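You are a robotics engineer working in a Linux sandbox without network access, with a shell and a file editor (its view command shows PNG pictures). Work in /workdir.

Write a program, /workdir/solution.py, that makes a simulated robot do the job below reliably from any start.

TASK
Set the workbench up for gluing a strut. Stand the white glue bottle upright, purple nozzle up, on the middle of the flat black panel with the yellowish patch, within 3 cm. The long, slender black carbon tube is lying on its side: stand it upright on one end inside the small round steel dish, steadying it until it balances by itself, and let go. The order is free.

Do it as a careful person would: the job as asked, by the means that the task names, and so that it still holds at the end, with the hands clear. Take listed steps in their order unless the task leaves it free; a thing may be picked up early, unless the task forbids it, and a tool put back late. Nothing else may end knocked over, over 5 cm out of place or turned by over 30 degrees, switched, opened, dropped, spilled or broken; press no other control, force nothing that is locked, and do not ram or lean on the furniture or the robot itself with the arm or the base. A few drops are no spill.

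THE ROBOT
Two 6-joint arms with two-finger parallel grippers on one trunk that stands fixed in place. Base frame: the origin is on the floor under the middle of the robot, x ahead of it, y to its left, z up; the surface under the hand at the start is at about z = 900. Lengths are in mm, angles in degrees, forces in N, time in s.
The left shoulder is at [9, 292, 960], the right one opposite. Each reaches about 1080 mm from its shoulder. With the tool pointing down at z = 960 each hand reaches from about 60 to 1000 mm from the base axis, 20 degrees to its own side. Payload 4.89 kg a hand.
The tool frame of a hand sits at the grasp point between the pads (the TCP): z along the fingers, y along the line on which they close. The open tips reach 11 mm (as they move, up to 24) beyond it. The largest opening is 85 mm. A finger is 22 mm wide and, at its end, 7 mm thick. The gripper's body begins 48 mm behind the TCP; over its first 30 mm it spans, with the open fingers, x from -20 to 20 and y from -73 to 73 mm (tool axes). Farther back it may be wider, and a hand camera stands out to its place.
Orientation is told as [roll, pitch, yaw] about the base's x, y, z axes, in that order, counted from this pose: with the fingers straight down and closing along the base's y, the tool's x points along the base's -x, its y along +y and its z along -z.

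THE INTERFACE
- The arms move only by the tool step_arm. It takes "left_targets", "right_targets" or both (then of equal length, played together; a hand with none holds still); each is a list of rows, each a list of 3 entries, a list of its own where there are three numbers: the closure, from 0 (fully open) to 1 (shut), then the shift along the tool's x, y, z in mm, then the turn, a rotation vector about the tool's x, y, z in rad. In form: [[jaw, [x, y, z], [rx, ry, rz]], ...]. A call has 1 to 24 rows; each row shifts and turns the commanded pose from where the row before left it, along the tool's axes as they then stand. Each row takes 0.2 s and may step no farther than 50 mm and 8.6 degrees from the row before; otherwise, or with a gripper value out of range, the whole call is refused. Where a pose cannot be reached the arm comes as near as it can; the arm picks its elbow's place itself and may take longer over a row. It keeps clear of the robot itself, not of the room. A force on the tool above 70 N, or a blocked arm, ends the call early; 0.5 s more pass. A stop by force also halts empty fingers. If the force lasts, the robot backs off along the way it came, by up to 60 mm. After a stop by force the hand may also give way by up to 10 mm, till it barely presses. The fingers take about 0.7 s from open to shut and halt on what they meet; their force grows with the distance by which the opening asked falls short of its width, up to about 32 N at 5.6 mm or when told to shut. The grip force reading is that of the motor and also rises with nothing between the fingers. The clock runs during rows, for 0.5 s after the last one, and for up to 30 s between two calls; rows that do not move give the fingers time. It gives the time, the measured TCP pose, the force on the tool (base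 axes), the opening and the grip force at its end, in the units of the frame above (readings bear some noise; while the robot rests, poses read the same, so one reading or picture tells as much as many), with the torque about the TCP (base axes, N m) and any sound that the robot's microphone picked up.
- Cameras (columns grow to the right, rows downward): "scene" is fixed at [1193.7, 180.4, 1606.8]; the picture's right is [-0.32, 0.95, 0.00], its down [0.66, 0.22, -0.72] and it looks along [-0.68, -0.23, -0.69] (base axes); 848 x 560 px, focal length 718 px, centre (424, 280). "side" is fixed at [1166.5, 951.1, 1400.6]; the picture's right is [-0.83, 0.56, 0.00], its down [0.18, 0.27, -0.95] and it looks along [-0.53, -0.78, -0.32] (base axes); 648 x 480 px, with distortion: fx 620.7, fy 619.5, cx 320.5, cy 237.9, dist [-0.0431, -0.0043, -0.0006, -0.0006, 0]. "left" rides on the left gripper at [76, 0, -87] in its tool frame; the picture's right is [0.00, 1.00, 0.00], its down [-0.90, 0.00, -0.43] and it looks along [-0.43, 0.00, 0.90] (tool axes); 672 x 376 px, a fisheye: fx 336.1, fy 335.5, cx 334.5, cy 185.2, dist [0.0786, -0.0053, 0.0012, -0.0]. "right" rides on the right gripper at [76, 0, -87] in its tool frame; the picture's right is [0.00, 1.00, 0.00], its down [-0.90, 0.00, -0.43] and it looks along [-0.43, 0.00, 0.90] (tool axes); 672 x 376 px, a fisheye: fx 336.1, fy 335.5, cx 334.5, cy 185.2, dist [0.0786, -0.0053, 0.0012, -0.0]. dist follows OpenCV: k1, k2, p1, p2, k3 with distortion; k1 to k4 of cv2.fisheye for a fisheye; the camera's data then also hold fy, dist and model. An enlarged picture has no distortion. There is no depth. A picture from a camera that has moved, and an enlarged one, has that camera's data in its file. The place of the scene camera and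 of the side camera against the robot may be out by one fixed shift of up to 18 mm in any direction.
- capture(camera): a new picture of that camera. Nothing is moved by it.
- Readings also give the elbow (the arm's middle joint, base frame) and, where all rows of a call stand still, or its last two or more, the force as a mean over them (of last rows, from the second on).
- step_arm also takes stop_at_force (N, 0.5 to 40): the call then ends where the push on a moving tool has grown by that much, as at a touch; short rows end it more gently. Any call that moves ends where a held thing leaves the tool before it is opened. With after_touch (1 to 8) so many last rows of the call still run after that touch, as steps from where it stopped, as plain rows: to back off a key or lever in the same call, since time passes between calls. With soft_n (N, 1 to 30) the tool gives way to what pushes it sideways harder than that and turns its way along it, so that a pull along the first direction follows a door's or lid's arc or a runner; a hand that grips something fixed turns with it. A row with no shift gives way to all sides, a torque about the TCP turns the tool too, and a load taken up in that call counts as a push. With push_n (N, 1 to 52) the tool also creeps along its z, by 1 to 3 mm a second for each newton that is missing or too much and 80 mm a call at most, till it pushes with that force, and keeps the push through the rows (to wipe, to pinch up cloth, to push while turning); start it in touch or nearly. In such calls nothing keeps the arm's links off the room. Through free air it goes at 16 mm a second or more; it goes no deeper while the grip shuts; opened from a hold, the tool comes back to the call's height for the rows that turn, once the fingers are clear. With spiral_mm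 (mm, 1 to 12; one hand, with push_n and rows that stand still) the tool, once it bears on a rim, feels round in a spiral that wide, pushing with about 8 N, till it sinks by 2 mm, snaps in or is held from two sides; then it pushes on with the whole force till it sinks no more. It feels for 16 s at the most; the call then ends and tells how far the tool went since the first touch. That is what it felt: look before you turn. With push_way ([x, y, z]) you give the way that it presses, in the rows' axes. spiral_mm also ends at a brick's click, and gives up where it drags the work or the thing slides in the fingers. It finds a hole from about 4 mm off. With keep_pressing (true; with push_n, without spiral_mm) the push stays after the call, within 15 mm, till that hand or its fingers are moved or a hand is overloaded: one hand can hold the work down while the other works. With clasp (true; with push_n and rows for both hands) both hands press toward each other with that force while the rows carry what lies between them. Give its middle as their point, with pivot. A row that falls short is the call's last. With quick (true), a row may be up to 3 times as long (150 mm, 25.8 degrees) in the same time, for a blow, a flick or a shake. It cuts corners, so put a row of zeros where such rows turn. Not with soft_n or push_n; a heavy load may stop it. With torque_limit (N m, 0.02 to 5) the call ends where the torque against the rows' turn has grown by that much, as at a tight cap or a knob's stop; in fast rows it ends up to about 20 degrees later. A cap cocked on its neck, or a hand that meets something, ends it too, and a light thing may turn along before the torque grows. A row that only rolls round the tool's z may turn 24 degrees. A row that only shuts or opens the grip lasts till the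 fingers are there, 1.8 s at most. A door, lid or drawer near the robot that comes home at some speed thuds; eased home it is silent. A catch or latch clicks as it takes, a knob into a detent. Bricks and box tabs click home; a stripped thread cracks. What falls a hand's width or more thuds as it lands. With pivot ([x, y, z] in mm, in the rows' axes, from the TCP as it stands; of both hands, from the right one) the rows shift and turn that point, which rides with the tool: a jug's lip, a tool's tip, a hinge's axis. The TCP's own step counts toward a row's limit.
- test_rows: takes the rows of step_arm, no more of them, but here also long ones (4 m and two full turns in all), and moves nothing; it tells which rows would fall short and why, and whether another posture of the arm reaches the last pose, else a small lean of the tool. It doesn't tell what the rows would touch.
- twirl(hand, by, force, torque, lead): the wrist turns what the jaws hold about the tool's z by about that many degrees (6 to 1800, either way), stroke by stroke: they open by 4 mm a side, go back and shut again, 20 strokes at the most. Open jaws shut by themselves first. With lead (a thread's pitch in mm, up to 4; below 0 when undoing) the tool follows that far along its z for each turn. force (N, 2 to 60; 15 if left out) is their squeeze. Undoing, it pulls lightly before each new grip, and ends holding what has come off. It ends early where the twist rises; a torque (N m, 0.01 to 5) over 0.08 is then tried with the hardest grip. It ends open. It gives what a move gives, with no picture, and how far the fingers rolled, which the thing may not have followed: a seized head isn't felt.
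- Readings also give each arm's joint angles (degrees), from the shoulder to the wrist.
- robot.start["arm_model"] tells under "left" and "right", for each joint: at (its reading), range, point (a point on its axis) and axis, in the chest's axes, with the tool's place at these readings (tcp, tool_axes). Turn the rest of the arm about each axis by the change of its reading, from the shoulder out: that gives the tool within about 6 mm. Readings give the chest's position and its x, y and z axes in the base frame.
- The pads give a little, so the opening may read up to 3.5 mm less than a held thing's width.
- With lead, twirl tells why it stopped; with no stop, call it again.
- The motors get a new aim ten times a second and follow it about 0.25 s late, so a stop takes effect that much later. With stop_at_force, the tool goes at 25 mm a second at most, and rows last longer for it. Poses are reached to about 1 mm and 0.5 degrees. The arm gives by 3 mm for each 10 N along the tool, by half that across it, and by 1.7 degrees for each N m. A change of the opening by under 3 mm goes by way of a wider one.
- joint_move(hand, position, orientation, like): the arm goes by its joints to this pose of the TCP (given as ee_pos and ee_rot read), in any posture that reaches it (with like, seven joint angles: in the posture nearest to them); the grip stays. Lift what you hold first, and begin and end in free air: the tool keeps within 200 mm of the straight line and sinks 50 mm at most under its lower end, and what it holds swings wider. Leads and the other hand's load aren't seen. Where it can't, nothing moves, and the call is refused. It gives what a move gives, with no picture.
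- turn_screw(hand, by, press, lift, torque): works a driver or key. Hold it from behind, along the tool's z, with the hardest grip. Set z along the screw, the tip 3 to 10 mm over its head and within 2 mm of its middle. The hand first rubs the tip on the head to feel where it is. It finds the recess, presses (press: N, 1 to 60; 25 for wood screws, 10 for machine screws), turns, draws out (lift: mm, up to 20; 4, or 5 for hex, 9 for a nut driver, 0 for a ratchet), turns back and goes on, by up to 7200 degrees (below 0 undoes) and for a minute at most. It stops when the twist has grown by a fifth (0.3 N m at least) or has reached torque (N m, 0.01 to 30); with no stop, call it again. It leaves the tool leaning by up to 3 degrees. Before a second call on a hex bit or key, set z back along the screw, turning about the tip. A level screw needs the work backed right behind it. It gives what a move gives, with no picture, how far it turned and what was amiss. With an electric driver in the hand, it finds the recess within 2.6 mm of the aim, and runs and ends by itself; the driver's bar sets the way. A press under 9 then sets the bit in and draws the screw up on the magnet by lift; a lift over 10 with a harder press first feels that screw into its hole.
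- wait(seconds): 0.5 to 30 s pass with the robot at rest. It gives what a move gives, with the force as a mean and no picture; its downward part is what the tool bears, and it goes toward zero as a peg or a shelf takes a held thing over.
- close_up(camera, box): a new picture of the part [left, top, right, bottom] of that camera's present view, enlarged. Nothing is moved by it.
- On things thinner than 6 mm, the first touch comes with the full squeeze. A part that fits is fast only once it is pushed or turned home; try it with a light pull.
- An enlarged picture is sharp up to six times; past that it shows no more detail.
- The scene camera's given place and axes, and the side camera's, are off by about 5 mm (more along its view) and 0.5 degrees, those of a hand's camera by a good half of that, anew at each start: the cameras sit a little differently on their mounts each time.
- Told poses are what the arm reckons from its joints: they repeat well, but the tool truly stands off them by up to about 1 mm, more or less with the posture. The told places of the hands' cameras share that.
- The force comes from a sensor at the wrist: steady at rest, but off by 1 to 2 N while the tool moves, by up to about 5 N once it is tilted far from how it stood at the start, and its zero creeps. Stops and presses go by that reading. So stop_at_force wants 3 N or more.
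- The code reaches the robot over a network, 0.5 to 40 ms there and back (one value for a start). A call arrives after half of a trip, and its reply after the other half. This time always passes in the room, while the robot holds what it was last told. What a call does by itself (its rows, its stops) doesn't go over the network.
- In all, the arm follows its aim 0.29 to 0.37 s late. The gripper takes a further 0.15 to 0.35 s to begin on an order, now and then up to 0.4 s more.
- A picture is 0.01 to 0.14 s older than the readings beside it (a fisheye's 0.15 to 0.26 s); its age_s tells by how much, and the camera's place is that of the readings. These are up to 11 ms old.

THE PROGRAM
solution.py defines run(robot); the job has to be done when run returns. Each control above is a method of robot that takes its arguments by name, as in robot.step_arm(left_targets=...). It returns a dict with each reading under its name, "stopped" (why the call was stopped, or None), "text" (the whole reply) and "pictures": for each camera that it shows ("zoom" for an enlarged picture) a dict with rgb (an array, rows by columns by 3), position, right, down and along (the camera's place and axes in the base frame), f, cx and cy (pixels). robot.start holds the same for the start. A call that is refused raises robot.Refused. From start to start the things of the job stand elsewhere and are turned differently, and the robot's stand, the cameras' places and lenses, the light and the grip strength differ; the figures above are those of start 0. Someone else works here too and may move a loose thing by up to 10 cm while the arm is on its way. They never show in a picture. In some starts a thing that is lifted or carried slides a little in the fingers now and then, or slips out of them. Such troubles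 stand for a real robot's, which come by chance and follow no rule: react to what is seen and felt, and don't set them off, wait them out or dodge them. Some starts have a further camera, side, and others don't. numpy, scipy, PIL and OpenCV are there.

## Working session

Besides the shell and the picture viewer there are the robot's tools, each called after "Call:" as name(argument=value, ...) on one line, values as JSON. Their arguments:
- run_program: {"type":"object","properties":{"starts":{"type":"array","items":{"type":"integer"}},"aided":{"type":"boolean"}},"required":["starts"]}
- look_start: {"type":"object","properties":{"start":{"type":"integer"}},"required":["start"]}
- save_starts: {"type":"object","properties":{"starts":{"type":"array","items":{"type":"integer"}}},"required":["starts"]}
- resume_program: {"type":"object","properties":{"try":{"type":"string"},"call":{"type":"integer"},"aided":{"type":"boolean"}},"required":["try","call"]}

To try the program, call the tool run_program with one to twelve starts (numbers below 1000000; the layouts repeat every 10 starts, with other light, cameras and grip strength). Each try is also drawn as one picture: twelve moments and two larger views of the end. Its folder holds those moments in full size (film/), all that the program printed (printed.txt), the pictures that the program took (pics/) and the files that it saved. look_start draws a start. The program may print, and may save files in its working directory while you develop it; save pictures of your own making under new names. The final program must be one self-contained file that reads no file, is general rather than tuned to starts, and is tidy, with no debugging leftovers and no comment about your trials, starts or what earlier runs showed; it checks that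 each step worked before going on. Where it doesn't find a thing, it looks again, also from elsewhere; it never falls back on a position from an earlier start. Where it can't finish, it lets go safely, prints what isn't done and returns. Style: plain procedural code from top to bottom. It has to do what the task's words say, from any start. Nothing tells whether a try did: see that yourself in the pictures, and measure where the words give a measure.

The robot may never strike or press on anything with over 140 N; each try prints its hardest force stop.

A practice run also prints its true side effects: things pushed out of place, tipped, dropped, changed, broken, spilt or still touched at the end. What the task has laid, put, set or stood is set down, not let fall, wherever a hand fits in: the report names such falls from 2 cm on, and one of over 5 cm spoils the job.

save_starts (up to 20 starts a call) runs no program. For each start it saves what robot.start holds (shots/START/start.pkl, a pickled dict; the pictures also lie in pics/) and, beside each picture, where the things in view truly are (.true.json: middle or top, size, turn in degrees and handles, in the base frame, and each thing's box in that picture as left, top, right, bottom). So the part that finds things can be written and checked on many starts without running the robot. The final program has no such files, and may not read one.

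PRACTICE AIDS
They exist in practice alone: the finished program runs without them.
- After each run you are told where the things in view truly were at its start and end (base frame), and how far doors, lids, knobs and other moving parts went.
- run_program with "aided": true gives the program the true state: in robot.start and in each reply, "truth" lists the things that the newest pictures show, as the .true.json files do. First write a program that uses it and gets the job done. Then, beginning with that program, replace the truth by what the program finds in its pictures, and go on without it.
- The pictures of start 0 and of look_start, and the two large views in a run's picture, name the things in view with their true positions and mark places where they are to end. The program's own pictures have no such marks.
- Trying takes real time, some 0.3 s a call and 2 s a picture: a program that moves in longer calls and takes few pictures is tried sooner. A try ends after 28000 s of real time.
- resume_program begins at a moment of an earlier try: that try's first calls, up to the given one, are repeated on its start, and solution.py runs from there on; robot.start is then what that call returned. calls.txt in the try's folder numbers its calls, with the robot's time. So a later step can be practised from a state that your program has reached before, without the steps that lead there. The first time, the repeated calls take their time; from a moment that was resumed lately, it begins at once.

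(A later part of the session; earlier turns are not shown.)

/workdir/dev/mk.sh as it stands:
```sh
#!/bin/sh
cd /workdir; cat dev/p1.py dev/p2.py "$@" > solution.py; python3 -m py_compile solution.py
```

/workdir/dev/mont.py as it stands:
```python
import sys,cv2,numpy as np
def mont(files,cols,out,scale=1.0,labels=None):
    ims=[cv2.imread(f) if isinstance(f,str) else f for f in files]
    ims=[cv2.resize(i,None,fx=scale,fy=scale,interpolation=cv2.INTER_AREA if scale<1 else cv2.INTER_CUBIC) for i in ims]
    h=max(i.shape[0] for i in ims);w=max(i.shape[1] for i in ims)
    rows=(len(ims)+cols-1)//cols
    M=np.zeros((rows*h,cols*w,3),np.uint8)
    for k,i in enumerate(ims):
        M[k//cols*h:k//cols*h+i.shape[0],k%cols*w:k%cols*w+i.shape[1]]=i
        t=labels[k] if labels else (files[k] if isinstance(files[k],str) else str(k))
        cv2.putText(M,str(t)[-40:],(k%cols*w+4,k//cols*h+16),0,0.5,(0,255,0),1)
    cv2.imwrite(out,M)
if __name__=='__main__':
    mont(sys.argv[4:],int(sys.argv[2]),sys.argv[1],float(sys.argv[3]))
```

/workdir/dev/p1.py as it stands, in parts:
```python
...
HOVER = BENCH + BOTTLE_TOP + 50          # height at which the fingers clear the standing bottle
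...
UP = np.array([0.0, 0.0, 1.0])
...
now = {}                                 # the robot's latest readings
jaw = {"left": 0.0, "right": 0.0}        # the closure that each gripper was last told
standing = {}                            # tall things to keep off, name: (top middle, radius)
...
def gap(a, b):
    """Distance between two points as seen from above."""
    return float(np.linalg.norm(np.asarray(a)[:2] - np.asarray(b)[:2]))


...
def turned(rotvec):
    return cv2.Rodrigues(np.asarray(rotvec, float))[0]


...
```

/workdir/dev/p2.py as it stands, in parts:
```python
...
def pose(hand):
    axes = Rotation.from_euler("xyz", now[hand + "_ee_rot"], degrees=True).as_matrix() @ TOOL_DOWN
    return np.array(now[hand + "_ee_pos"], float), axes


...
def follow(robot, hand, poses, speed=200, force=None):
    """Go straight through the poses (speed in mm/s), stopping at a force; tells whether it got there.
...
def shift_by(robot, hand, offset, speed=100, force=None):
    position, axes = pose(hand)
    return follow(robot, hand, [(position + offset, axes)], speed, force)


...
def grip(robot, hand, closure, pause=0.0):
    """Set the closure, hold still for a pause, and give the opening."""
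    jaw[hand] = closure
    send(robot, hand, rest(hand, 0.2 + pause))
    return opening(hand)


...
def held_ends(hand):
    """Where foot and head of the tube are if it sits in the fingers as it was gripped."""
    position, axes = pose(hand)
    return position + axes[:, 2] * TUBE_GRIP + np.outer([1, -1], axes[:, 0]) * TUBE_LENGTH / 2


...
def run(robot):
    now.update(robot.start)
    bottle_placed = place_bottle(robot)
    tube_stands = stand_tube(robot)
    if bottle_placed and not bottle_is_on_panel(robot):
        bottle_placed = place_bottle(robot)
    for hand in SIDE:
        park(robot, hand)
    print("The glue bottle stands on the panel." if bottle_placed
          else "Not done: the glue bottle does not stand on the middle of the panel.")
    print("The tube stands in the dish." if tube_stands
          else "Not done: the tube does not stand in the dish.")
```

Call:
run_program(starts=[20,21,22,23,24,25,26,27,28,29], aided=true)

```text
start 20: the program ran to its end; ended at 260 s after 186 calls; force stops 0; side effects: none; picture: runs/015_start20/film.png
truly, at the start (base frame, mm): glue bottle middle [619.0, -366.0, 987.0], turned 172.0 degrees; carbon panel middle [700.0, 272.0, 902.0], turned -7.0 degrees; carbon tube middle [603.0, -50.0, 911.0], turned -90.0 degrees; steel dish middle [740.0, -20.0, 921.0], turned -90.0 degrees; short red lead middle [870.0, -253.0, 916.0], turned -90.0 degrees; clamped circuit board middle [870.0, -290.0, 909.0], turned -90.0 degrees
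truly, at the end (base frame, mm): glue bottle middle [694.0, 271.0, 991.0], turned 89.0 degrees; carbon panel middle [700.0, 272.0, 902.0], turned -7.0 degrees; carbon tube middle [738.0, -19.0, 1107.0], turned -170.0 degrees; steel dish middle [740.0, -20.0, 921.0], turned -90.0 degrees
truly, parts that move: near jig screw turns from 0 (shut) to 612 (open) degrees: 0 at the start, 0 to 0 on the way, 0 at the end; outer jig screw turns from 0 (shut) to 612 (open) degrees: 0 at the start, 0 to 0 on the way, 0 at the end; shrink sleeve slides from -12 (shut) to 76 (open) mm: -0 at the start, -0 to -0 on the way, -0 at the end; hot air switch turns from 0 (shut) to 24 (open) degrees: -0 at the start, -0 to -0 on the way, -0 at the end; wrench jaw slides from -4 (shut) to 16 (open) mm: 0 at the start, 0 to 0 on the way, 0 at the end
The glue bottle stands on the panel.
The tube stands in the dish.

start 21: the program ran to its end; ended at 256 s after 185 calls; force stops 0; side effects: none; picture: runs/015_start21/film.png
truly, at the start (base frame, mm): glue bottle middle [625.0, -384.0, 987.0], turned -39.0 degrees; carbon panel middle [638.0, 274.0, 902.0], turned 38.0 degrees; carbon tube middle [603.0, -100.0, 911.0], turned -90.0 degrees; steel dish middle [740.0, -70.0, 921.0], turned -90.0 degrees
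truly, at the end (base frame, mm): glue bottle middle [638.0, 270.0, 991.0], turned -90.0 degrees; carbon panel middle [638.0, 274.0, 902.0], turned 38.0 degrees; carbon tube middle [737.0, -144.0, 1107.0], turned -146.0 degrees; steel dish middle [737.0, -143.0, 921.0], turned -89.0 degrees
truly, parts that move: outer jig screw turns from 0 (shut) to 612 (open) degrees: 0 at the start, 0 to 0 on the way, 0 at the end; shrink sleeve slides from -12 (shut) to 76 (open) mm: -0 at the start, -0 to -0 on the way, -0 at the end; near jig screw turns from 0 (shut) to 612 (open) degrees: 0 at the start, 0 to 0 on the way, 0 at the end; hot air switch turns from 0 (shut) to 24 (open) degrees: -0 at the start, -0 to -0 on the way, -0 at the end; wrench thumb screw turns from -315 (shut) to 1440 (open) degrees: 0 at the start, 0 to 0 on the way, 0 at the end
The glue bottle stands on the panel.
The tube stands in the dish.

start 22: the program ran to its end; ended at 268 s after 182 calls; force stops 0; side effects: sorting dish was pushed out of place; picture: runs/015_start22/film.png
truly, at the start (base frame, mm): glue bottle middle [730.0, -147.0, 987.0], turned -136.0 degrees; carbon panel middle [742.0, 425.0, 902.0], turned -108.0 degrees; carbon tube middle [653.0, -50.0, 911.0], turned -90.0 degrees; steel dish middle [790.0, -20.0, 921.0], turned -90.0 degrees
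truly, at the end (base frame, mm): glue bottle middle [735.0, 425.0, 991.0], turned -88.0 degrees; carbon panel middle [742.0, 425.0, 902.0], turned -107.0 degrees; carbon tube middle [789.0, 95.0, 1107.0], turned -141.0 degrees; steel dish middle [790.0, 93.0, 921.0], turned -90.0 degrees
truly, parts that move: charger mode dial turns from 0 (shut) to 90 (open) degrees: 0 at the start, 0 to 0 on the way, 0 at the end; shrink sleeve slides from -12 (shut) to 76 (open) mm: -0 at the start, -0 to -0 on the way, -0 at the end; outer jig screw turns from 0 (shut) to 612 (open) degrees: 0 at the start, 0 to 0 on the way, 0 at the end; near jig screw turns from 0 (shut) to 612 (open) degrees: 0 at the start, 0 to 0 on the way, 0 at the end; wrench thumb screw turns from -315 (shut) to 1440 (open) degrees: 0 at the start, 0 to 0 on the way, 0 at the end; wrench jaw slides from -4 (shut) to 16 (open) mm: 0 at the start, 0 to 0 on the way, 0 at the end
The glue bottle stands on the panel.
The tube stands in the dish.

start 23: the program ran to its end; ended at 289 s after 203 calls; force stops 0; side effects: none; picture: runs/015_start23/film.png
truly, at the start (base frame, mm): glue bottle middle [710.0, -283.0, 987.0], turned -108.0 degrees; carbon panel middle [639.0, 349.0, 902.0], turned -76.0 degrees; carbon tube middle [553.0, -50.0, 911.0], turned -90.0 degrees; steel dish middle [690.0, -20.0, 921.0], turned -90.0 degrees
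truly, at the end (base frame, mm): glue bottle middle [639.0, 349.0, 991.0], turned -87.0 degrees; carbon panel middle [639.0, 349.0, 902.0], turned -76.0 degrees; carbon tube middle [687.0, -21.0, 1107.0], turned -149.0 degrees; steel dish middle [690.0, -20.0, 921.0], turned -90.0 degrees
truly, parts that move: near jig screw turns from 0 (shut) to 612 (open) degrees: 0 at the start, 0 to 0 on the way, 0 at the end; outer jig screw turns from 0 (shut) to 612 (open) degrees: 0 at the start, 0 to 0 on the way, 0 at the end; shrink sleeve slides from -12 (shut) to 76 (open) mm: -0 at the start, -0 to -0 on the way, -0 at the end; hot air switch turns from 0 (shut) to 24 (open) degrees: -0 at the start, -0 to -0 on the way, -0 at the end; wrench thumb screw turns from -315 (shut) to 1440 (open) degrees: 0 at the start, 0 to 0 on the way, 0 at the end; wrench jaw slides from -4 (shut) to 16 (open) mm: 0 at the start, 0 to 0 on the way, 0 at the end
The glue bottle stands on the panel.
The tube stands in the dish.

start 24: the program ran to its end; ended at 252 s after 178 calls; force stops 0; side effects: sorting dish was pushed out of place; picture: runs/015_start24/film.png
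truly, at the start (base frame, mm): glue bottle middle [669.0, -188.0, 987.0], turned 12.0 degrees; carbon panel middle [610.0, 313.0, 902.0], turned 1.0 degrees; carbon tube middle [553.0, -100.0, 911.0], turned -90.0 degrees; steel dish middle [690.0, -70.0, 921.0], turned -90.0 degrees; brushless motor middle [820.0, 40.0, 923.0], turned -90.0 degrees
truly, at the end (base frame, mm): glue bottle middle [605.0, 313.0, 991.0], turned 93.0 degrees; carbon panel middle [610.0, 313.0, 902.0], turned 1.0 degrees; carbon tube middle [697.0, 45.0, 1107.0], turned -141.0 degrees; steel dish middle [699.0, 42.0, 921.0], turned -89.0 degrees
truly, parts that move: charger mode dial turns from 0 (shut) to 90 (open) degrees: 0 at the start, 0 to 0 on the way, 0 at the end; shrink sleeve slides from -12 (shut) to 76 (open) mm: -0 at the start, -0 to -0 on the way, -0 at the end; outer jig screw turns from 0 (shut) to 612 (open) degrees: 0 at the start, 0 to 0 on the way, 0 at the end; near jig screw turns from 0 (shut) to 612 (open) degrees: 0 at the start, 0 to 0 on the way, 0 at the end; wrench thumb screw turns from -315 (shut) to 1440 (open) degrees: 0 at the start, 0 to 0 on the way, 0 at the end; wrench jaw slides from -4 (shut) to 16 (open) mm: 0 at the start, 0 to 0 on the way, 0 at the end
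The glue bottle stands on the panel.
The tube stands in the dish.

start 25: the program ran to its end; ended at 266 s after 194 calls; force stops 0; side effects: none; picture: runs/015_start25/film.png
truly, at the start (base frame, mm): glue bottle middle [777.0, -478.0, 987.0], turned -148.0 degrees; carbon panel middle [646.0, 339.0, 902.0], turned -166.0 degrees; carbon tube middle [653.0, -50.0, 911.0], turned -90.0 degrees; steel dish middle [790.0, -20.0, 921.0], turned -90.0 degrees
truly, at the end (base frame, mm): glue bottle middle [643.0, 332.0, 991.0], turned -89.0 degrees; carbon panel middle [646.0, 339.0, 902.0], turned -166.0 degrees; carbon tube middle [788.0, -20.0, 1107.0], turned -143.0 degrees; steel dish middle [790.0, -20.0, 921.0], turned -90.0 degrees
truly, parts that move: shrink sleeve slides from -12 (shut) to 76 (open) mm: -0 at the start, -0 to -0 on the way, -0 at the end; throttle dial turns from 0 (shut) to 270 (open) degrees: 0 at the start, 0 to 0 on the way, 0 at the end; hot air switch turns from 0 (shut) to 24 (open) degrees: -0 at the start, -0 to -0 on the way, -0 at the end; print button slides from 0 (shut) to 3 (open) mm: -0 at the start, -0 to -0 on the way, -0 at the end; bench scale tare button slides from 0 (shut) to 2 (open) mm: -0 at the start, -0 to -0 on the way, -0 at the end; outer jig screw turns from 0 (shut) to 612 (open) degrees: 0 at the start, 0 to 0 on the way, 0 at the end; near jig screw turns from 0 (shut) to 612 (open) degrees: 0 at the start, 0 to 0 on the way, 0 at the end
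The glue bottle stands on the panel.
The tube stands in the dish.

start 26: the program ran to its end; ended at 249 s after 179 calls; force stops 0; side effects: sorting dish was pushed out of place; picture: runs/015_start26/film.png
truly, at the start (base frame, mm): glue bottle middle [611.0, -424.0, 987.0], turned -22.0 degrees; carbon panel middle [638.0, 208.0, 902.0], turned 15.0 degrees; carbon tube middle [653.0, -100.0, 911.0], turned -90.0 degrees; steel dish middle [790.0, -70.0, 921.0], turned -90.0 degrees
truly, at the end (base frame, mm): glue bottle middle [637.0, 208.0, 991.0], turned -91.0 degrees; carbon panel middle [638.0, 208.0, 902.0], turned 15.0 degrees; carbon tube middle [790.0, -159.0, 1107.0], turned -167.0 degrees; steel dish middle [790.0, -158.0, 921.0], turned -90.0 degrees
truly, parts that move: shrink sleeve slides from -12 (shut) to 76 (open) mm: -0 at the start, -0 to -0 on the way, -0 at the end; outer jig screw turns from 0 (shut) to 612 (open) degrees: 0 at the start, 0 to 0 on the way, 0 at the end; hot air switch turns from 0 (shut) to 24 (open) degrees: -0 at the start, -0 to -0 on the way, -0 at the end; near jig screw turns from 0 (shut) to 612 (open) degrees: 0 at the start, 0 to 0 on the way, 0 at the end
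The glue bottle stands on the panel.
The tube stands in the dish.

start 27: the program ran to its end; ended at 263 s after 187 calls; force stops 0; side effects: none; picture: runs/015_start27/film.png
truly, at the start (base frame, mm): glue bottle middle [541.0, -212.0, 987.0], turned 68.0 degrees; carbon panel middle [626.0, 300.0, 902.0], turned 164.0 degrees; carbon tube middle [603.0, -50.0, 911.0], turned -90.0 degrees; steel dish middle [740.0, -20.0, 921.0], turned -90.0 degrees; brushless motor middle [870.0, 90.0, 923.0], turned -90.0 degrees; short red lead middle [870.0, -253.0, 916.0], turned -90.0 degrees; carbon motor plate middle [870.0, -100.0, 921.0], turned -97.0 degrees
truly, at the end (base frame, mm): glue bottle middle [622.0, 295.0, 991.0], turned 92.0 degrees; carbon panel middle [626.0, 300.0, 902.0], turned 164.0 degrees; carbon tube middle [738.0, -22.0, 1107.0], turned -146.0 degrees; steel dish middle [740.0, -20.0, 921.0], turned -90.0 degrees
truly, parts that move: shrink sleeve slides from -12 (shut) to 76 (open) mm: -0 at the start, -0 to -0 on the way, -0 at the end; outer jig screw turns from 0 (shut) to 612 (open) degrees: 0 at the start, 0 to 0 on the way, 0 at the end; near jig screw turns from 0 (shut) to 612 (open) degrees: 0 at the start, 0 to 0 on the way, 0 at the end
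The glue bottle stands on the panel.
The tube stands in the dish.

start 28: the program ran to its end; ended at 282 s after 200 calls; force stops 0; side effects: none; picture: runs/015_start28/film.png
truly, at the start (base frame, mm): glue bottle middle [698.0, -476.0, 987.0], turned -53.0 degrees; carbon panel middle [654.0, 410.0, 902.0], turned 140.0 degrees; carbon tube middle [603.0, -50.0, 911.0], turned -90.0 degrees; steel dish middle [740.0, -20.0, 921.0], turned -90.0 degrees; brushless motor middle [870.0, 90.0, 923.0], turned -90.0 degrees
truly, at the end (base frame, mm): glue bottle middle [651.0, 410.0, 991.0], turned -89.0 degrees; carbon panel middle [654.0, 410.0, 902.0], turned 140.0 degrees; carbon tube middle [740.0, -20.0, 1107.0], turned -170.0 degrees; steel dish middle [741.0, -20.0, 921.0], turned -91.0 degrees
truly, parts that move: shrink sleeve slides from -12 (shut) to 76 (open) mm: -0 at the start, -0 to -0 on the way, -0 at the end; hot air switch turns from 0 (shut) to 24 (open) degrees: -0 at the start, -0 to -0 on the way, -0 at the end; bench scale tare button slides from 0 (shut) to 2 (open) mm: -0 at the start, -0 to -0 on the way, -0 at the end; outer jig screw turns from 0 (shut) to 612 (open) degrees: 0 at the start, 0 to 0 on the way, 0 at the end; near jig screw turns from 0 (shut) to 612 (open) degrees: 0 at the start, 0 to 0 on the way, 0 at the end; wrench thumb screw turns from -315 (shut) to 1440 (open) degrees: 0 at the start, 0 to 0 on the way, 0 at the end; wrench jaw slides from -4 (shut) to 16 (open) mm: 0 at the start, 0 to 0 on the way, 0 at the end
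The glue bottle stands on the panel.
The tube stands in the dish.

start 29: the program ran to its end; ended at 270 s after 193 calls; force stops 0; side effects: sorting dish was pushed out of place; picture: runs/015_start29/film.png
truly, at the start (base frame, mm): glue bottle middle [710.0, -454.0, 987.0], turned 50.0 degrees; carbon panel middle [655.0, 445.0, 902.0], turned 119.0 degrees; carbon tube middle [603.0, 0.0, 911.0], turned -90.0 degrees; steel dish middle [740.0, 30.0, 921.0], turned -90.0 degrees; brushless motor middle [870.0, 140.0, 923.0], turned -90.0 degrees
truly, at the end (base frame, mm): glue bottle middle [656.0, 436.0, 991.0], turned 96.0 degrees; carbon panel middle [655.0, 445.0, 902.0], turned 119.0 degrees; carbon tube middle [695.0, 138.0, 1107.0], turned -134.0 degrees; steel dish middle [699.0, 131.0, 921.0], turned -90.0 degrees
truly, parts that move: charger mode dial turns from 0 (shut) to 90 (open) degrees: 0 at the start, 0 to 0 on the way, 0 at the end; shrink sleeve slides from -12 (shut) to 76 (open) mm: -0 at the start, -0 to -0 on the way, -0 at the end; hot air switch turns from 0 (shut) to 24 (open) degrees: -0 at the start, -0 to -0 on the way, -0 at the end; bench scale tare button slides from 0 (shut) to 2 (open) mm: -0 at the start, -0 to -0 on the way, -0 at the end; throttle dial turns from 0 (shut) to 270 (open) degrees: 0 at the start, 0 to 0 on the way, 0 at the end; outer jig screw turns from 0 (shut) to 612 (open) degrees: 0 at the start, 0 to 0 on the way, 0 at the end; charger start button slides from 0 (shut) to 3 (open) mm: -0 at the start, -0 to -0 on the way, -0 at the end; wrench thumb screw turns from -315 (shut) to 1440 (open) degrees: 0 at the start, 0 to 0 on the way, 0 at the end
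The glue bottle stands on the panel.
The tube stands in the dish.
```

```bash
cd /workdir; for s in 20 21 22 23 24 25 26 27 28 29; do f=runs/015_start$s/log.txt; echo "$s $(grep KNOCKED $f | sed -E "s/KNOCKED//; s/'//g; s/\.0//g; s/\(glue bottle[^)]*\),?//") high $(sed -n '/KNOCKED/,$p' $f | grep -c '1112.0') $(grep plan_raising $f | sed -E 's/.*-> \[(\w+).* (-?[0-9]+)\]$/\1 \2/' | tr '\n' ' ') | $(grep inspect_upright $f | sed -E 's/.*tilt ([0-9.]+) off ([0-9.]+)/t\1 o\2/' | tr '\n' ';')"; done; sed -n '/seat_tube/,$p' runs/015_start29/log.txt | grep -E "follow|grip" | cut -c1-150 | head -8; grep -E "follow.*False" runs/015_start2?/log.txt | grep "25\] ->" | sed -E 's/runs.015_//; s/.log.txt//; s/ +/ /g' | cut -c1-135
```

```text
20  [ (carbon tube, [583, 40, 911], -75), (steel dish, [740, -20, 921], -90)] high 0 right 45 right 45  | t0.29 o167.3;t0.31 o3.9;t0.40 o0.5;t0.06 o0.7;
21  [ (carbon tube, [603, -100, 911], -90), (steel dish, [737, -143, 921], -89)] high 0 right 45 right 45  | t0.29 o143.7;t0.55 o3.2;t0.58 o0.9;t0.19 o1.0;
22  [ (carbon tube, [653, -50, 911], -90), (steel dish, [790, 93, 921], -90)] high 0 right 45 right 45  | t0.76 o196.6;t1.06 o2.9;t0.38 o0.5;t0.08 o0.9;
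23  [ (carbon tube, [593, -140, 911], -95), (steel dish, [690, -20, 921], -90)] high 0 right 45 right 45  | t0.18 o152.2;t0.05 o1.2;t0.14 o0.3;t0.14 o3.0;
24  [ (carbon tube, [553, -100, 911], -90), (steel dish, [699, 42, 921], -89)] high 0 right 45 right 45  | t0.50 o204.1;t0.28 o4.3;t0.34 o1.0;t0.60 o1.7;
25  [ (carbon tube, [603, -50, 911], -115), (steel dish, [790, -20, 921], -90)] high 0 right 45 right 45  | t0.02 o188.2;t0.16 o2.3;t0.41 o0.9;t0.32 o2.5;
26  [ (carbon tube, [653, -100, 911], -90), (steel dish, [790, -158, 921], -90)] high 0 right 45  | t0.38 o161.8;t0.30 o3.1;t0.34 o4.0;t0.20 o3.2;
27  [ (carbon tube, [603, 50, 913], -90), (steel dish, [740, -20, 921], -90)] high 2 right 45 right 45  | t0.87 o150.6;t1.02 o3.1;t0.36 o2.8;t0.25 o2.5;
28  [ (carbon tube, [603, -140, 911], -120), (steel dish, [740, -20, 921], -90)] high 4 right 45 right 45  | t0.14 o180.5;t0.06 o1.0;t0.25 o0.8;t0.27 o0.8;
29  [ (carbon tube, [603, 0, 911], -90), (steel dish, [699, 131, 921], -90)] high 4 right 45  | t0.34 o181.2;t0.26 o2.6;t0.23 o2.5;t0.12 o0.8;
251.3  grip [right 0.67] -> 27.60 at [685.0, 128.0, 1083.7] w27.6 F[1.0, 0.5, -0.8] 
253.9  grip [right 0.45] -> 46.80 at [685.0, 128.0, 1083.7] w46.8 F[1.2, 0.1, -0.9] 
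255.8  grip [right 0.00] -> 85.20 at [685.0, 128.0, 1083.7] w85.2 F[1.3, 0.3, -0.9] 
258.9  follow [right [[[607.1, 50.4, 1083.7] R[45, -90, 0]]] 60 None] -> True at [606.8, 50.9, 1083.4] w85.2 F[1.0, -0.3, -1.7] 
262.3  follow [right [[[497.4, -260.0, 1374.4] R[0, -8, 0]]]] -> True at [497.2, -260.2, 1374.6] w85.2 F[0.7, 0.3, 0.1] 
265.2   follow [left [[[656.7, 343.7, 1294.2] R[0, -31, -80]]]] -> True at [656.2, 344.2, 1294.7] w85.2 F[-1.9, 0.3, -1.0] 
268.1   follow [left [[[486.2, 173.2, 1294.2] R[0, -31, -10]]]] -> True at [487.1, 172.2, 1295.1] w85.2 F[-0.5, 2.5, -0.4] 
270.1  follow [left [[[497.4, 260.0, 1374.4] R[0, -8, 0]]]] -> True at [496.7, 260.6, 1373.8] w85.2 F[-0.6, 0.5, -0.8] 
```

```bash
cd /workdir && ls runs/015_start29/film; python3 dev/mont.py /tmp/m.png 3 0.5 $(ls runs/015_start29/film/*.png | sed -n '10,12p') $(ls runs/015_start21/film/*.png | sed -n '1,3p')
```

```text
00_0s.png
01_22s.png
02_37s.png
03_56s.png
04_74s.png
05_95s.png
06_116s.png
07_139s.png
08_166s.png
09_197s.png
10_239s.png
11_270s.png
```

View /tmp/m.png

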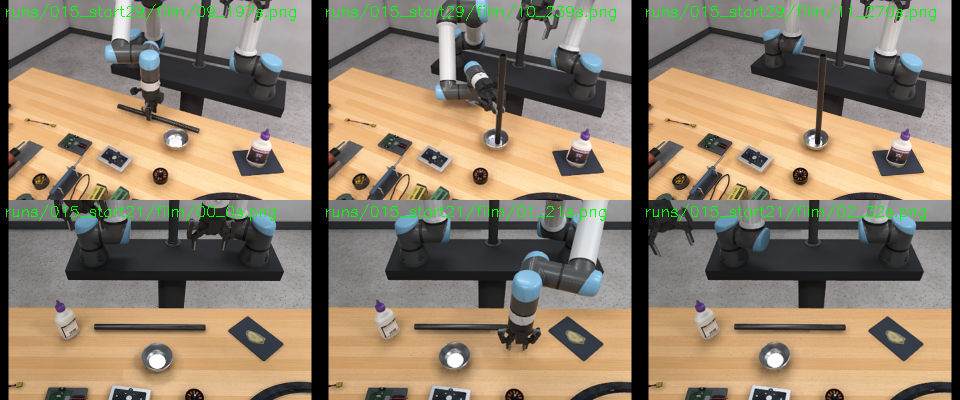

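```bash
cd /workdir && python3 - <<'E'
s=open('dev/p2.py').read()
s=s.replace('''    now.update(robot.start)
    bottle_placed''','''    now.update(robot.start)
    jaw.update(left=0.0, right=0.0)
    standing.clear()
    bottle_placed''')
open('dev/p2.py','w').write(s)
s=open('dev/p1.py').read()
s=s.replace('''jaw = {"left": 0.0, "right": 0.0}        #''','''jaw = {}                                 #''')
open('dev/p1.py','w').write(s)
E
cat > dev/force.py <<'E'


# ---- development harness: forces rarely used branches
_real_run=run
LAY={(619,-366):0,(625,-384):1,(730,-147):2,(710,-283):3,(669,-188):4,(777,-478):5,(611,-424):6,(541,-212):7,(698,-476):8,(710,-454):9}
def run(robot):
    G=globals()
    T={t['name']:np.array(t['centre']) for t in robot.start['truth'] if 'centre' in t}
    lay=LAY[min(LAY,key=lambda k:gap(k,T['glue bottle']))];n=[0]
    if lay==0:
        real=inspect_upright_tube
        def w(*a):
            n[0]+=1;r=real(*a);return None if n[0]==3 else r
        G['inspect_upright_tube']=w
    if lay==9:
        real=in_reach
        G['in_reach']=lambda h,p:(h=='left' or len(p)<12) and real(h,p)
    if lay in(3,5):
        real=poses_in_reach;lean={3:20,5:35}[lay]
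        G['poses_in_reach']=lambda h,p:0 if len(p)>2 and abs(p[1][0][2]-HOVER)<.1 and -p[0][1][2,2]>np.cos(np.radians(lean-2)) else real(h,p)
    if lay==6:
        real=panel_in
        def w(v):
            r=real(v);return (r[0]+[0,40,0],r[1]) if r and 'tube' not in standing else r
        G['panel_in']=w
    if lay==8:
        real=release_tube
        def w(robot,h):
            n[0]+=1
            if n[0]>1: return real(robot,h)
            p,R=pose(h);Q=turned([np.radians(9),0,0]);f=held_ends(h)[0]
            follow(robot,h,[(f+Q@(p-f)+UP*2,Q@R)],30);grip(robot,h,0.0);shift_by(robot,h,-pose(h)[1][:,2]*110,200)
        G['release_tube']=w
    _real_run(robot)
E
dev/mk.sh dev/trace.py dev/force.py
```

```text
(no output)
```

Call:
run_program(starts=[20,29,23,25,26,28], aided=true)

```text
start 20: the program ran to its end; ended at 300 s after 201 calls; force stops 0; side effects: none; picture: runs/016_start20/film.png
truly, at the start (base frame, mm): glue bottle middle [619.0, -366.0, 987.0], turned 172.0 degrees; carbon panel middle [700.0, 272.0, 902.0], turned -7.0 degrees; carbon tube middle [603.0, -50.0, 911.0], turned -90.0 degrees; steel dish middle [740.0, -20.0, 921.0], turned -90.0 degrees; short red lead middle [870.0, -253.0, 916.0], turned -90.0 degrees; clamped circuit board middle [870.0, -290.0, 909.0], turned -90.0 degrees
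truly, at the end (base frame, mm): glue bottle middle [695.0, 275.0, 991.0], turned 94.0 degrees; carbon panel middle [700.0, 272.0, 902.0], turned -7.0 degrees; carbon tube middle [739.0, -21.0, 1107.0], turned -141.0 degrees; steel dish middle [740.0, -20.0, 921.0], turned -90.0 degrees
truly, parts that move: shrink sleeve slides from -12 (shut) to 76 (open) mm: -0 at the start, -0 to -0 on the way, -0 at the end; outer jig screw turns from 0 (shut) to 612 (open) degrees: 0 at the start, 0 to 0 on the way, 0 at the end; near jig screw turns from 0 (shut) to 612 (open) degrees: 0 at the start, 0 to 0 on the way, 0 at the end; hot air switch turns from 0 (shut) to 24 (open) degrees: -0 at the start, -0 to -0 on the way, -0 at the end; wrench jaw slides from -4 (shut) to 16 (open) mm: 0 at the start, 0 to 0 on the way, 0 at the end
The glue bottle stands on the panel.
The tube stands in the dish.

start 29: the program ran to its end; ended at 226 s after 170 calls; force stops 0; side effects: none; picture: runs/016_start29/film.png
truly, at the start (base frame, mm): glue bottle middle [710.0, -454.0, 987.0], turned 50.0 degrees; carbon panel middle [655.0, 445.0, 902.0], turned 119.0 degrees; carbon tube middle [603.0, 0.0, 911.0], turned -90.0 degrees; steel dish middle [740.0, 30.0, 921.0], turned -90.0 degrees; brushless motor middle [870.0, 140.0, 923.0], turned -90.0 degrees
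truly, at the end (base frame, mm): glue bottle middle [650.0, 444.0, 991.0], turned 90.0 degrees; carbon panel middle [655.0, 445.0, 902.0], turned 119.0 degrees; carbon tube middle [738.0, 28.0, 1107.0], turned 88.0 degrees; steel dish middle [740.0, 30.0, 921.0], turned -90.0 degrees
truly, parts that move: shrink sleeve slides from -12 (shut) to 76 (open) mm: -0 at the start, -0 to -0 on the way, -0 at the end; hot air switch turns from 0 (shut) to 24 (open) degrees: -0 at the start, -0 to -0 on the way, -0 at the end; bench scale tare button slides from 0 (shut) to 2 (open) mm: -0 at the start, -0 to -0 on the way, -0 at the end; throttle dial turns from 0 (shut) to 270 (open) degrees: 0 at the start, 0 to 0 on the way, 0 at the end; outer jig screw turns from 0 (shut) to 612 (open) degrees: 0 at the start, 0 to 0 on the way, 0 at the end; near jig screw turns from 0 (shut) to 612 (open) degrees: 0 at the start, 0 to 0 on the way, 0 at the end; wrench thumb screw turns from -315 (shut) to 1440 (open) degrees: 0 at the start, 0 to 0 on the way, 0 at the end; wrench jaw slides from -4 (shut) to 16 (open) mm: 0 at the start, 0 to 0 on the way, 0 at the end
The glue bottle stands on the panel.
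The tube stands in the dish.

start 23: the program ran to its end; ended at 234 s after 175 calls; force stops 0; side effects: none; picture: runs/016_start23/film.png
truly, at the start (base frame, mm): glue bottle middle [710.0, -283.0, 987.0], turned -108.0 degrees; carbon panel middle [639.0, 349.0, 902.0], turned -76.0 degrees; carbon tube middle [553.0, -50.0, 911.0], turned -90.0 degrees; steel dish middle [690.0, -20.0, 921.0], turned -90.0 degrees
truly, at the end (base frame, mm): glue bottle middle [637.0, 347.0, 991.0], turned -100.0 degrees; carbon panel middle [639.0, 349.0, 902.0], turned -76.0 degrees; carbon tube middle [688.0, -21.0, 1107.0], turned -139.0 degrees; steel dish middle [690.0, -20.0, 921.0], turned -90.0 degrees
truly, parts that move: shrink sleeve slides from -12 (shut) to 76 (open) mm: -0 at the start, -0 to -0 on the way, -0 at the end; outer jig screw turns from 0 (shut) to 612 (open) degrees: 0 at the start, 0 to 0 on the way, 0 at the end; near jig screw turns from 0 (shut) to 612 (open) degrees: 0 at the start, 0 to 0 on the way, 0 at the end; hot air switch turns from 0 (shut) to 24 (open) degrees: -0 at the start, -0 to -0 on the way, -0 at the end; wrench thumb screw turns from -315 (shut) to 1440 (open) degrees: 0 at the start, 0 to 0 on the way, 0 at the end; wrench jaw slides from -4 (shut) to 16 (open) mm: 0 at the start, 0 to 0 on the way, 0 at the end
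The glue bottle stands on the panel.
The tube stands in the dish.

start 25: the program ran to its end; ended at 212 s after 165 calls; force stops 0; side effects: none; picture: runs/016_start25/film.png
truly, at the start (base frame, mm): glue bottle middle [777.0, -478.0, 987.0], turned -148.0 degrees; carbon panel middle [646.0, 339.0, 902.0], turned -166.0 degrees; carbon tube middle [653.0, -50.0, 911.0], turned -90.0 degrees; steel dish middle [790.0, -20.0, 921.0], turned -90.0 degrees
truly, at the end (base frame, mm): glue bottle middle [644.0, 334.0, 991.0], turned -149.0 degrees; carbon panel middle [646.0, 339.0, 902.0], turned -166.0 degrees; carbon tube middle [788.0, -22.0, 1107.0], turned -176.0 degrees; steel dish middle [790.0, -20.0, 921.0], turned -90.0 degrees
truly, parts that move: shrink sleeve slides from -12 (shut) to 76 (open) mm: -0 at the start, -0 to -0 on the way, -0 at the end; hot air switch turns from 0 (shut) to 24 (open) degrees: -0 at the start, -0 to -0 on the way, -0 at the end; bench scale tare button slides from 0 (shut) to 2 (open) mm: -0 at the start, -0 to -0 on the way, -0 at the end; near jig screw turns from 0 (shut) to 612 (open) degrees: 0 at the start, 0 to 0 on the way, 0 at the end; outer jig screw turns from 0 (shut) to 612 (open) degrees: 0 at the start, 0 to 0 on the way, 0 at the end
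The glue bottle stands on the panel.
The tube stands in the dish.

start 26: the program ran to its end; ended at 262 s after 202 calls; force stops 0; side effects: none; picture: runs/016_start26/film.png
truly, at the start (base frame, mm): glue bottle middle [611.0, -424.0, 987.0], turned -22.0 degrees; carbon panel middle [638.0, 208.0, 902.0], turned 15.0 degrees; carbon tube middle [653.0, -100.0, 911.0], turned -90.0 degrees; steel dish middle [790.0, -70.0, 921.0], turned -90.0 degrees
truly, at the end (base frame, mm): glue bottle middle [637.0, 203.0, 991.0], turned -88.0 degrees; carbon panel middle [638.0, 208.0, 902.0], turned 15.0 degrees; carbon tube middle [791.0, -70.0, 1107.0], turned -147.0 degrees; steel dish middle [790.0, -70.0, 921.0], turned -90.0 degrees
truly, parts that move: shrink sleeve slides from -12 (shut) to 76 (open) mm: -0 at the start, -0 to -0 on the way, -0 at the end; outer jig screw turns from 0 (shut) to 612 (open) degrees: 0 at the start, 0 to 0 on the way, 0 at the end; hot air switch turns from 0 (shut) to 24 (open) degrees: -0 at the start, -0 to -0 on the way, -0 at the end; near jig screw turns from 0 (shut) to 612 (open) degrees: 0 at the start, 0 to 0 on the way, 0 at the end; wrench jaw slides from -4 (shut) to 16 (open) mm: 0 at the start, 0 to 0 on the way, 0 at the end; wrench thumb screw turns from -315 (shut) to 1440 (open) degrees: 0 at the start, 0 to 0 on the way, 0 at the end
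The glue bottle stands on the panel.
The tube stands in the dish.

start 28: the program ran to its end; ended at 238 s after 185 calls; force stops 0; side effects: carbon tube on the floor; picture: runs/016_start28/film.png
truly, at the start (base frame, mm): glue bottle middle [698.0, -476.0, 987.0], turned -53.0 degrees; carbon panel middle [654.0, 410.0, 902.0], turned 140.0 degrees; carbon tube middle [603.0, -50.0, 911.0], turned -90.0 degrees; steel dish middle [740.0, -20.0, 921.0], turned -90.0 degrees; brushless motor middle [870.0, 90.0, 923.0], turned -90.0 degrees
truly, at the end (base frame, mm): glue bottle middle [650.0, 411.0, 991.0], turned -89.0 degrees; carbon panel middle [654.0, 410.0, 902.0], turned 140.0 degrees; carbon tube middle [413.0, 455.0, 11.0], turned 149.0 degrees; steel dish middle [741.0, -18.0, 921.0], turned -93.0 degrees
truly, parts that move: shrink sleeve slides from -12 (shut) to 76 (open) mm: -0 at the start, -0 to -0 on the way, -0 at the end; hot air switch turns from 0 (shut) to 24 (open) degrees: -0 at the start, -0 to -0 on the way, -0 at the end; outer jig screw turns from 0 (shut) to 612 (open) degrees: 0 at the start, 0 to 0 on the way, 0 at the end; near jig screw turns from 0 (shut) to 612 (open) degrees: 0 at the start, 0 to 0 on the way, 0 at the end; wrench jaw slides from -4 (shut) to 16 (open) mm: 0 at the start, 0 to 0 on the way, 0 at the end; wrench thumb screw turns from -315 (shut) to 1440 (open) degrees: 0 at the start, 0 to 0 on the way, 0 at the end
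The glue bottle stands on the panel.
Not done: the tube does not stand in the dish.
```

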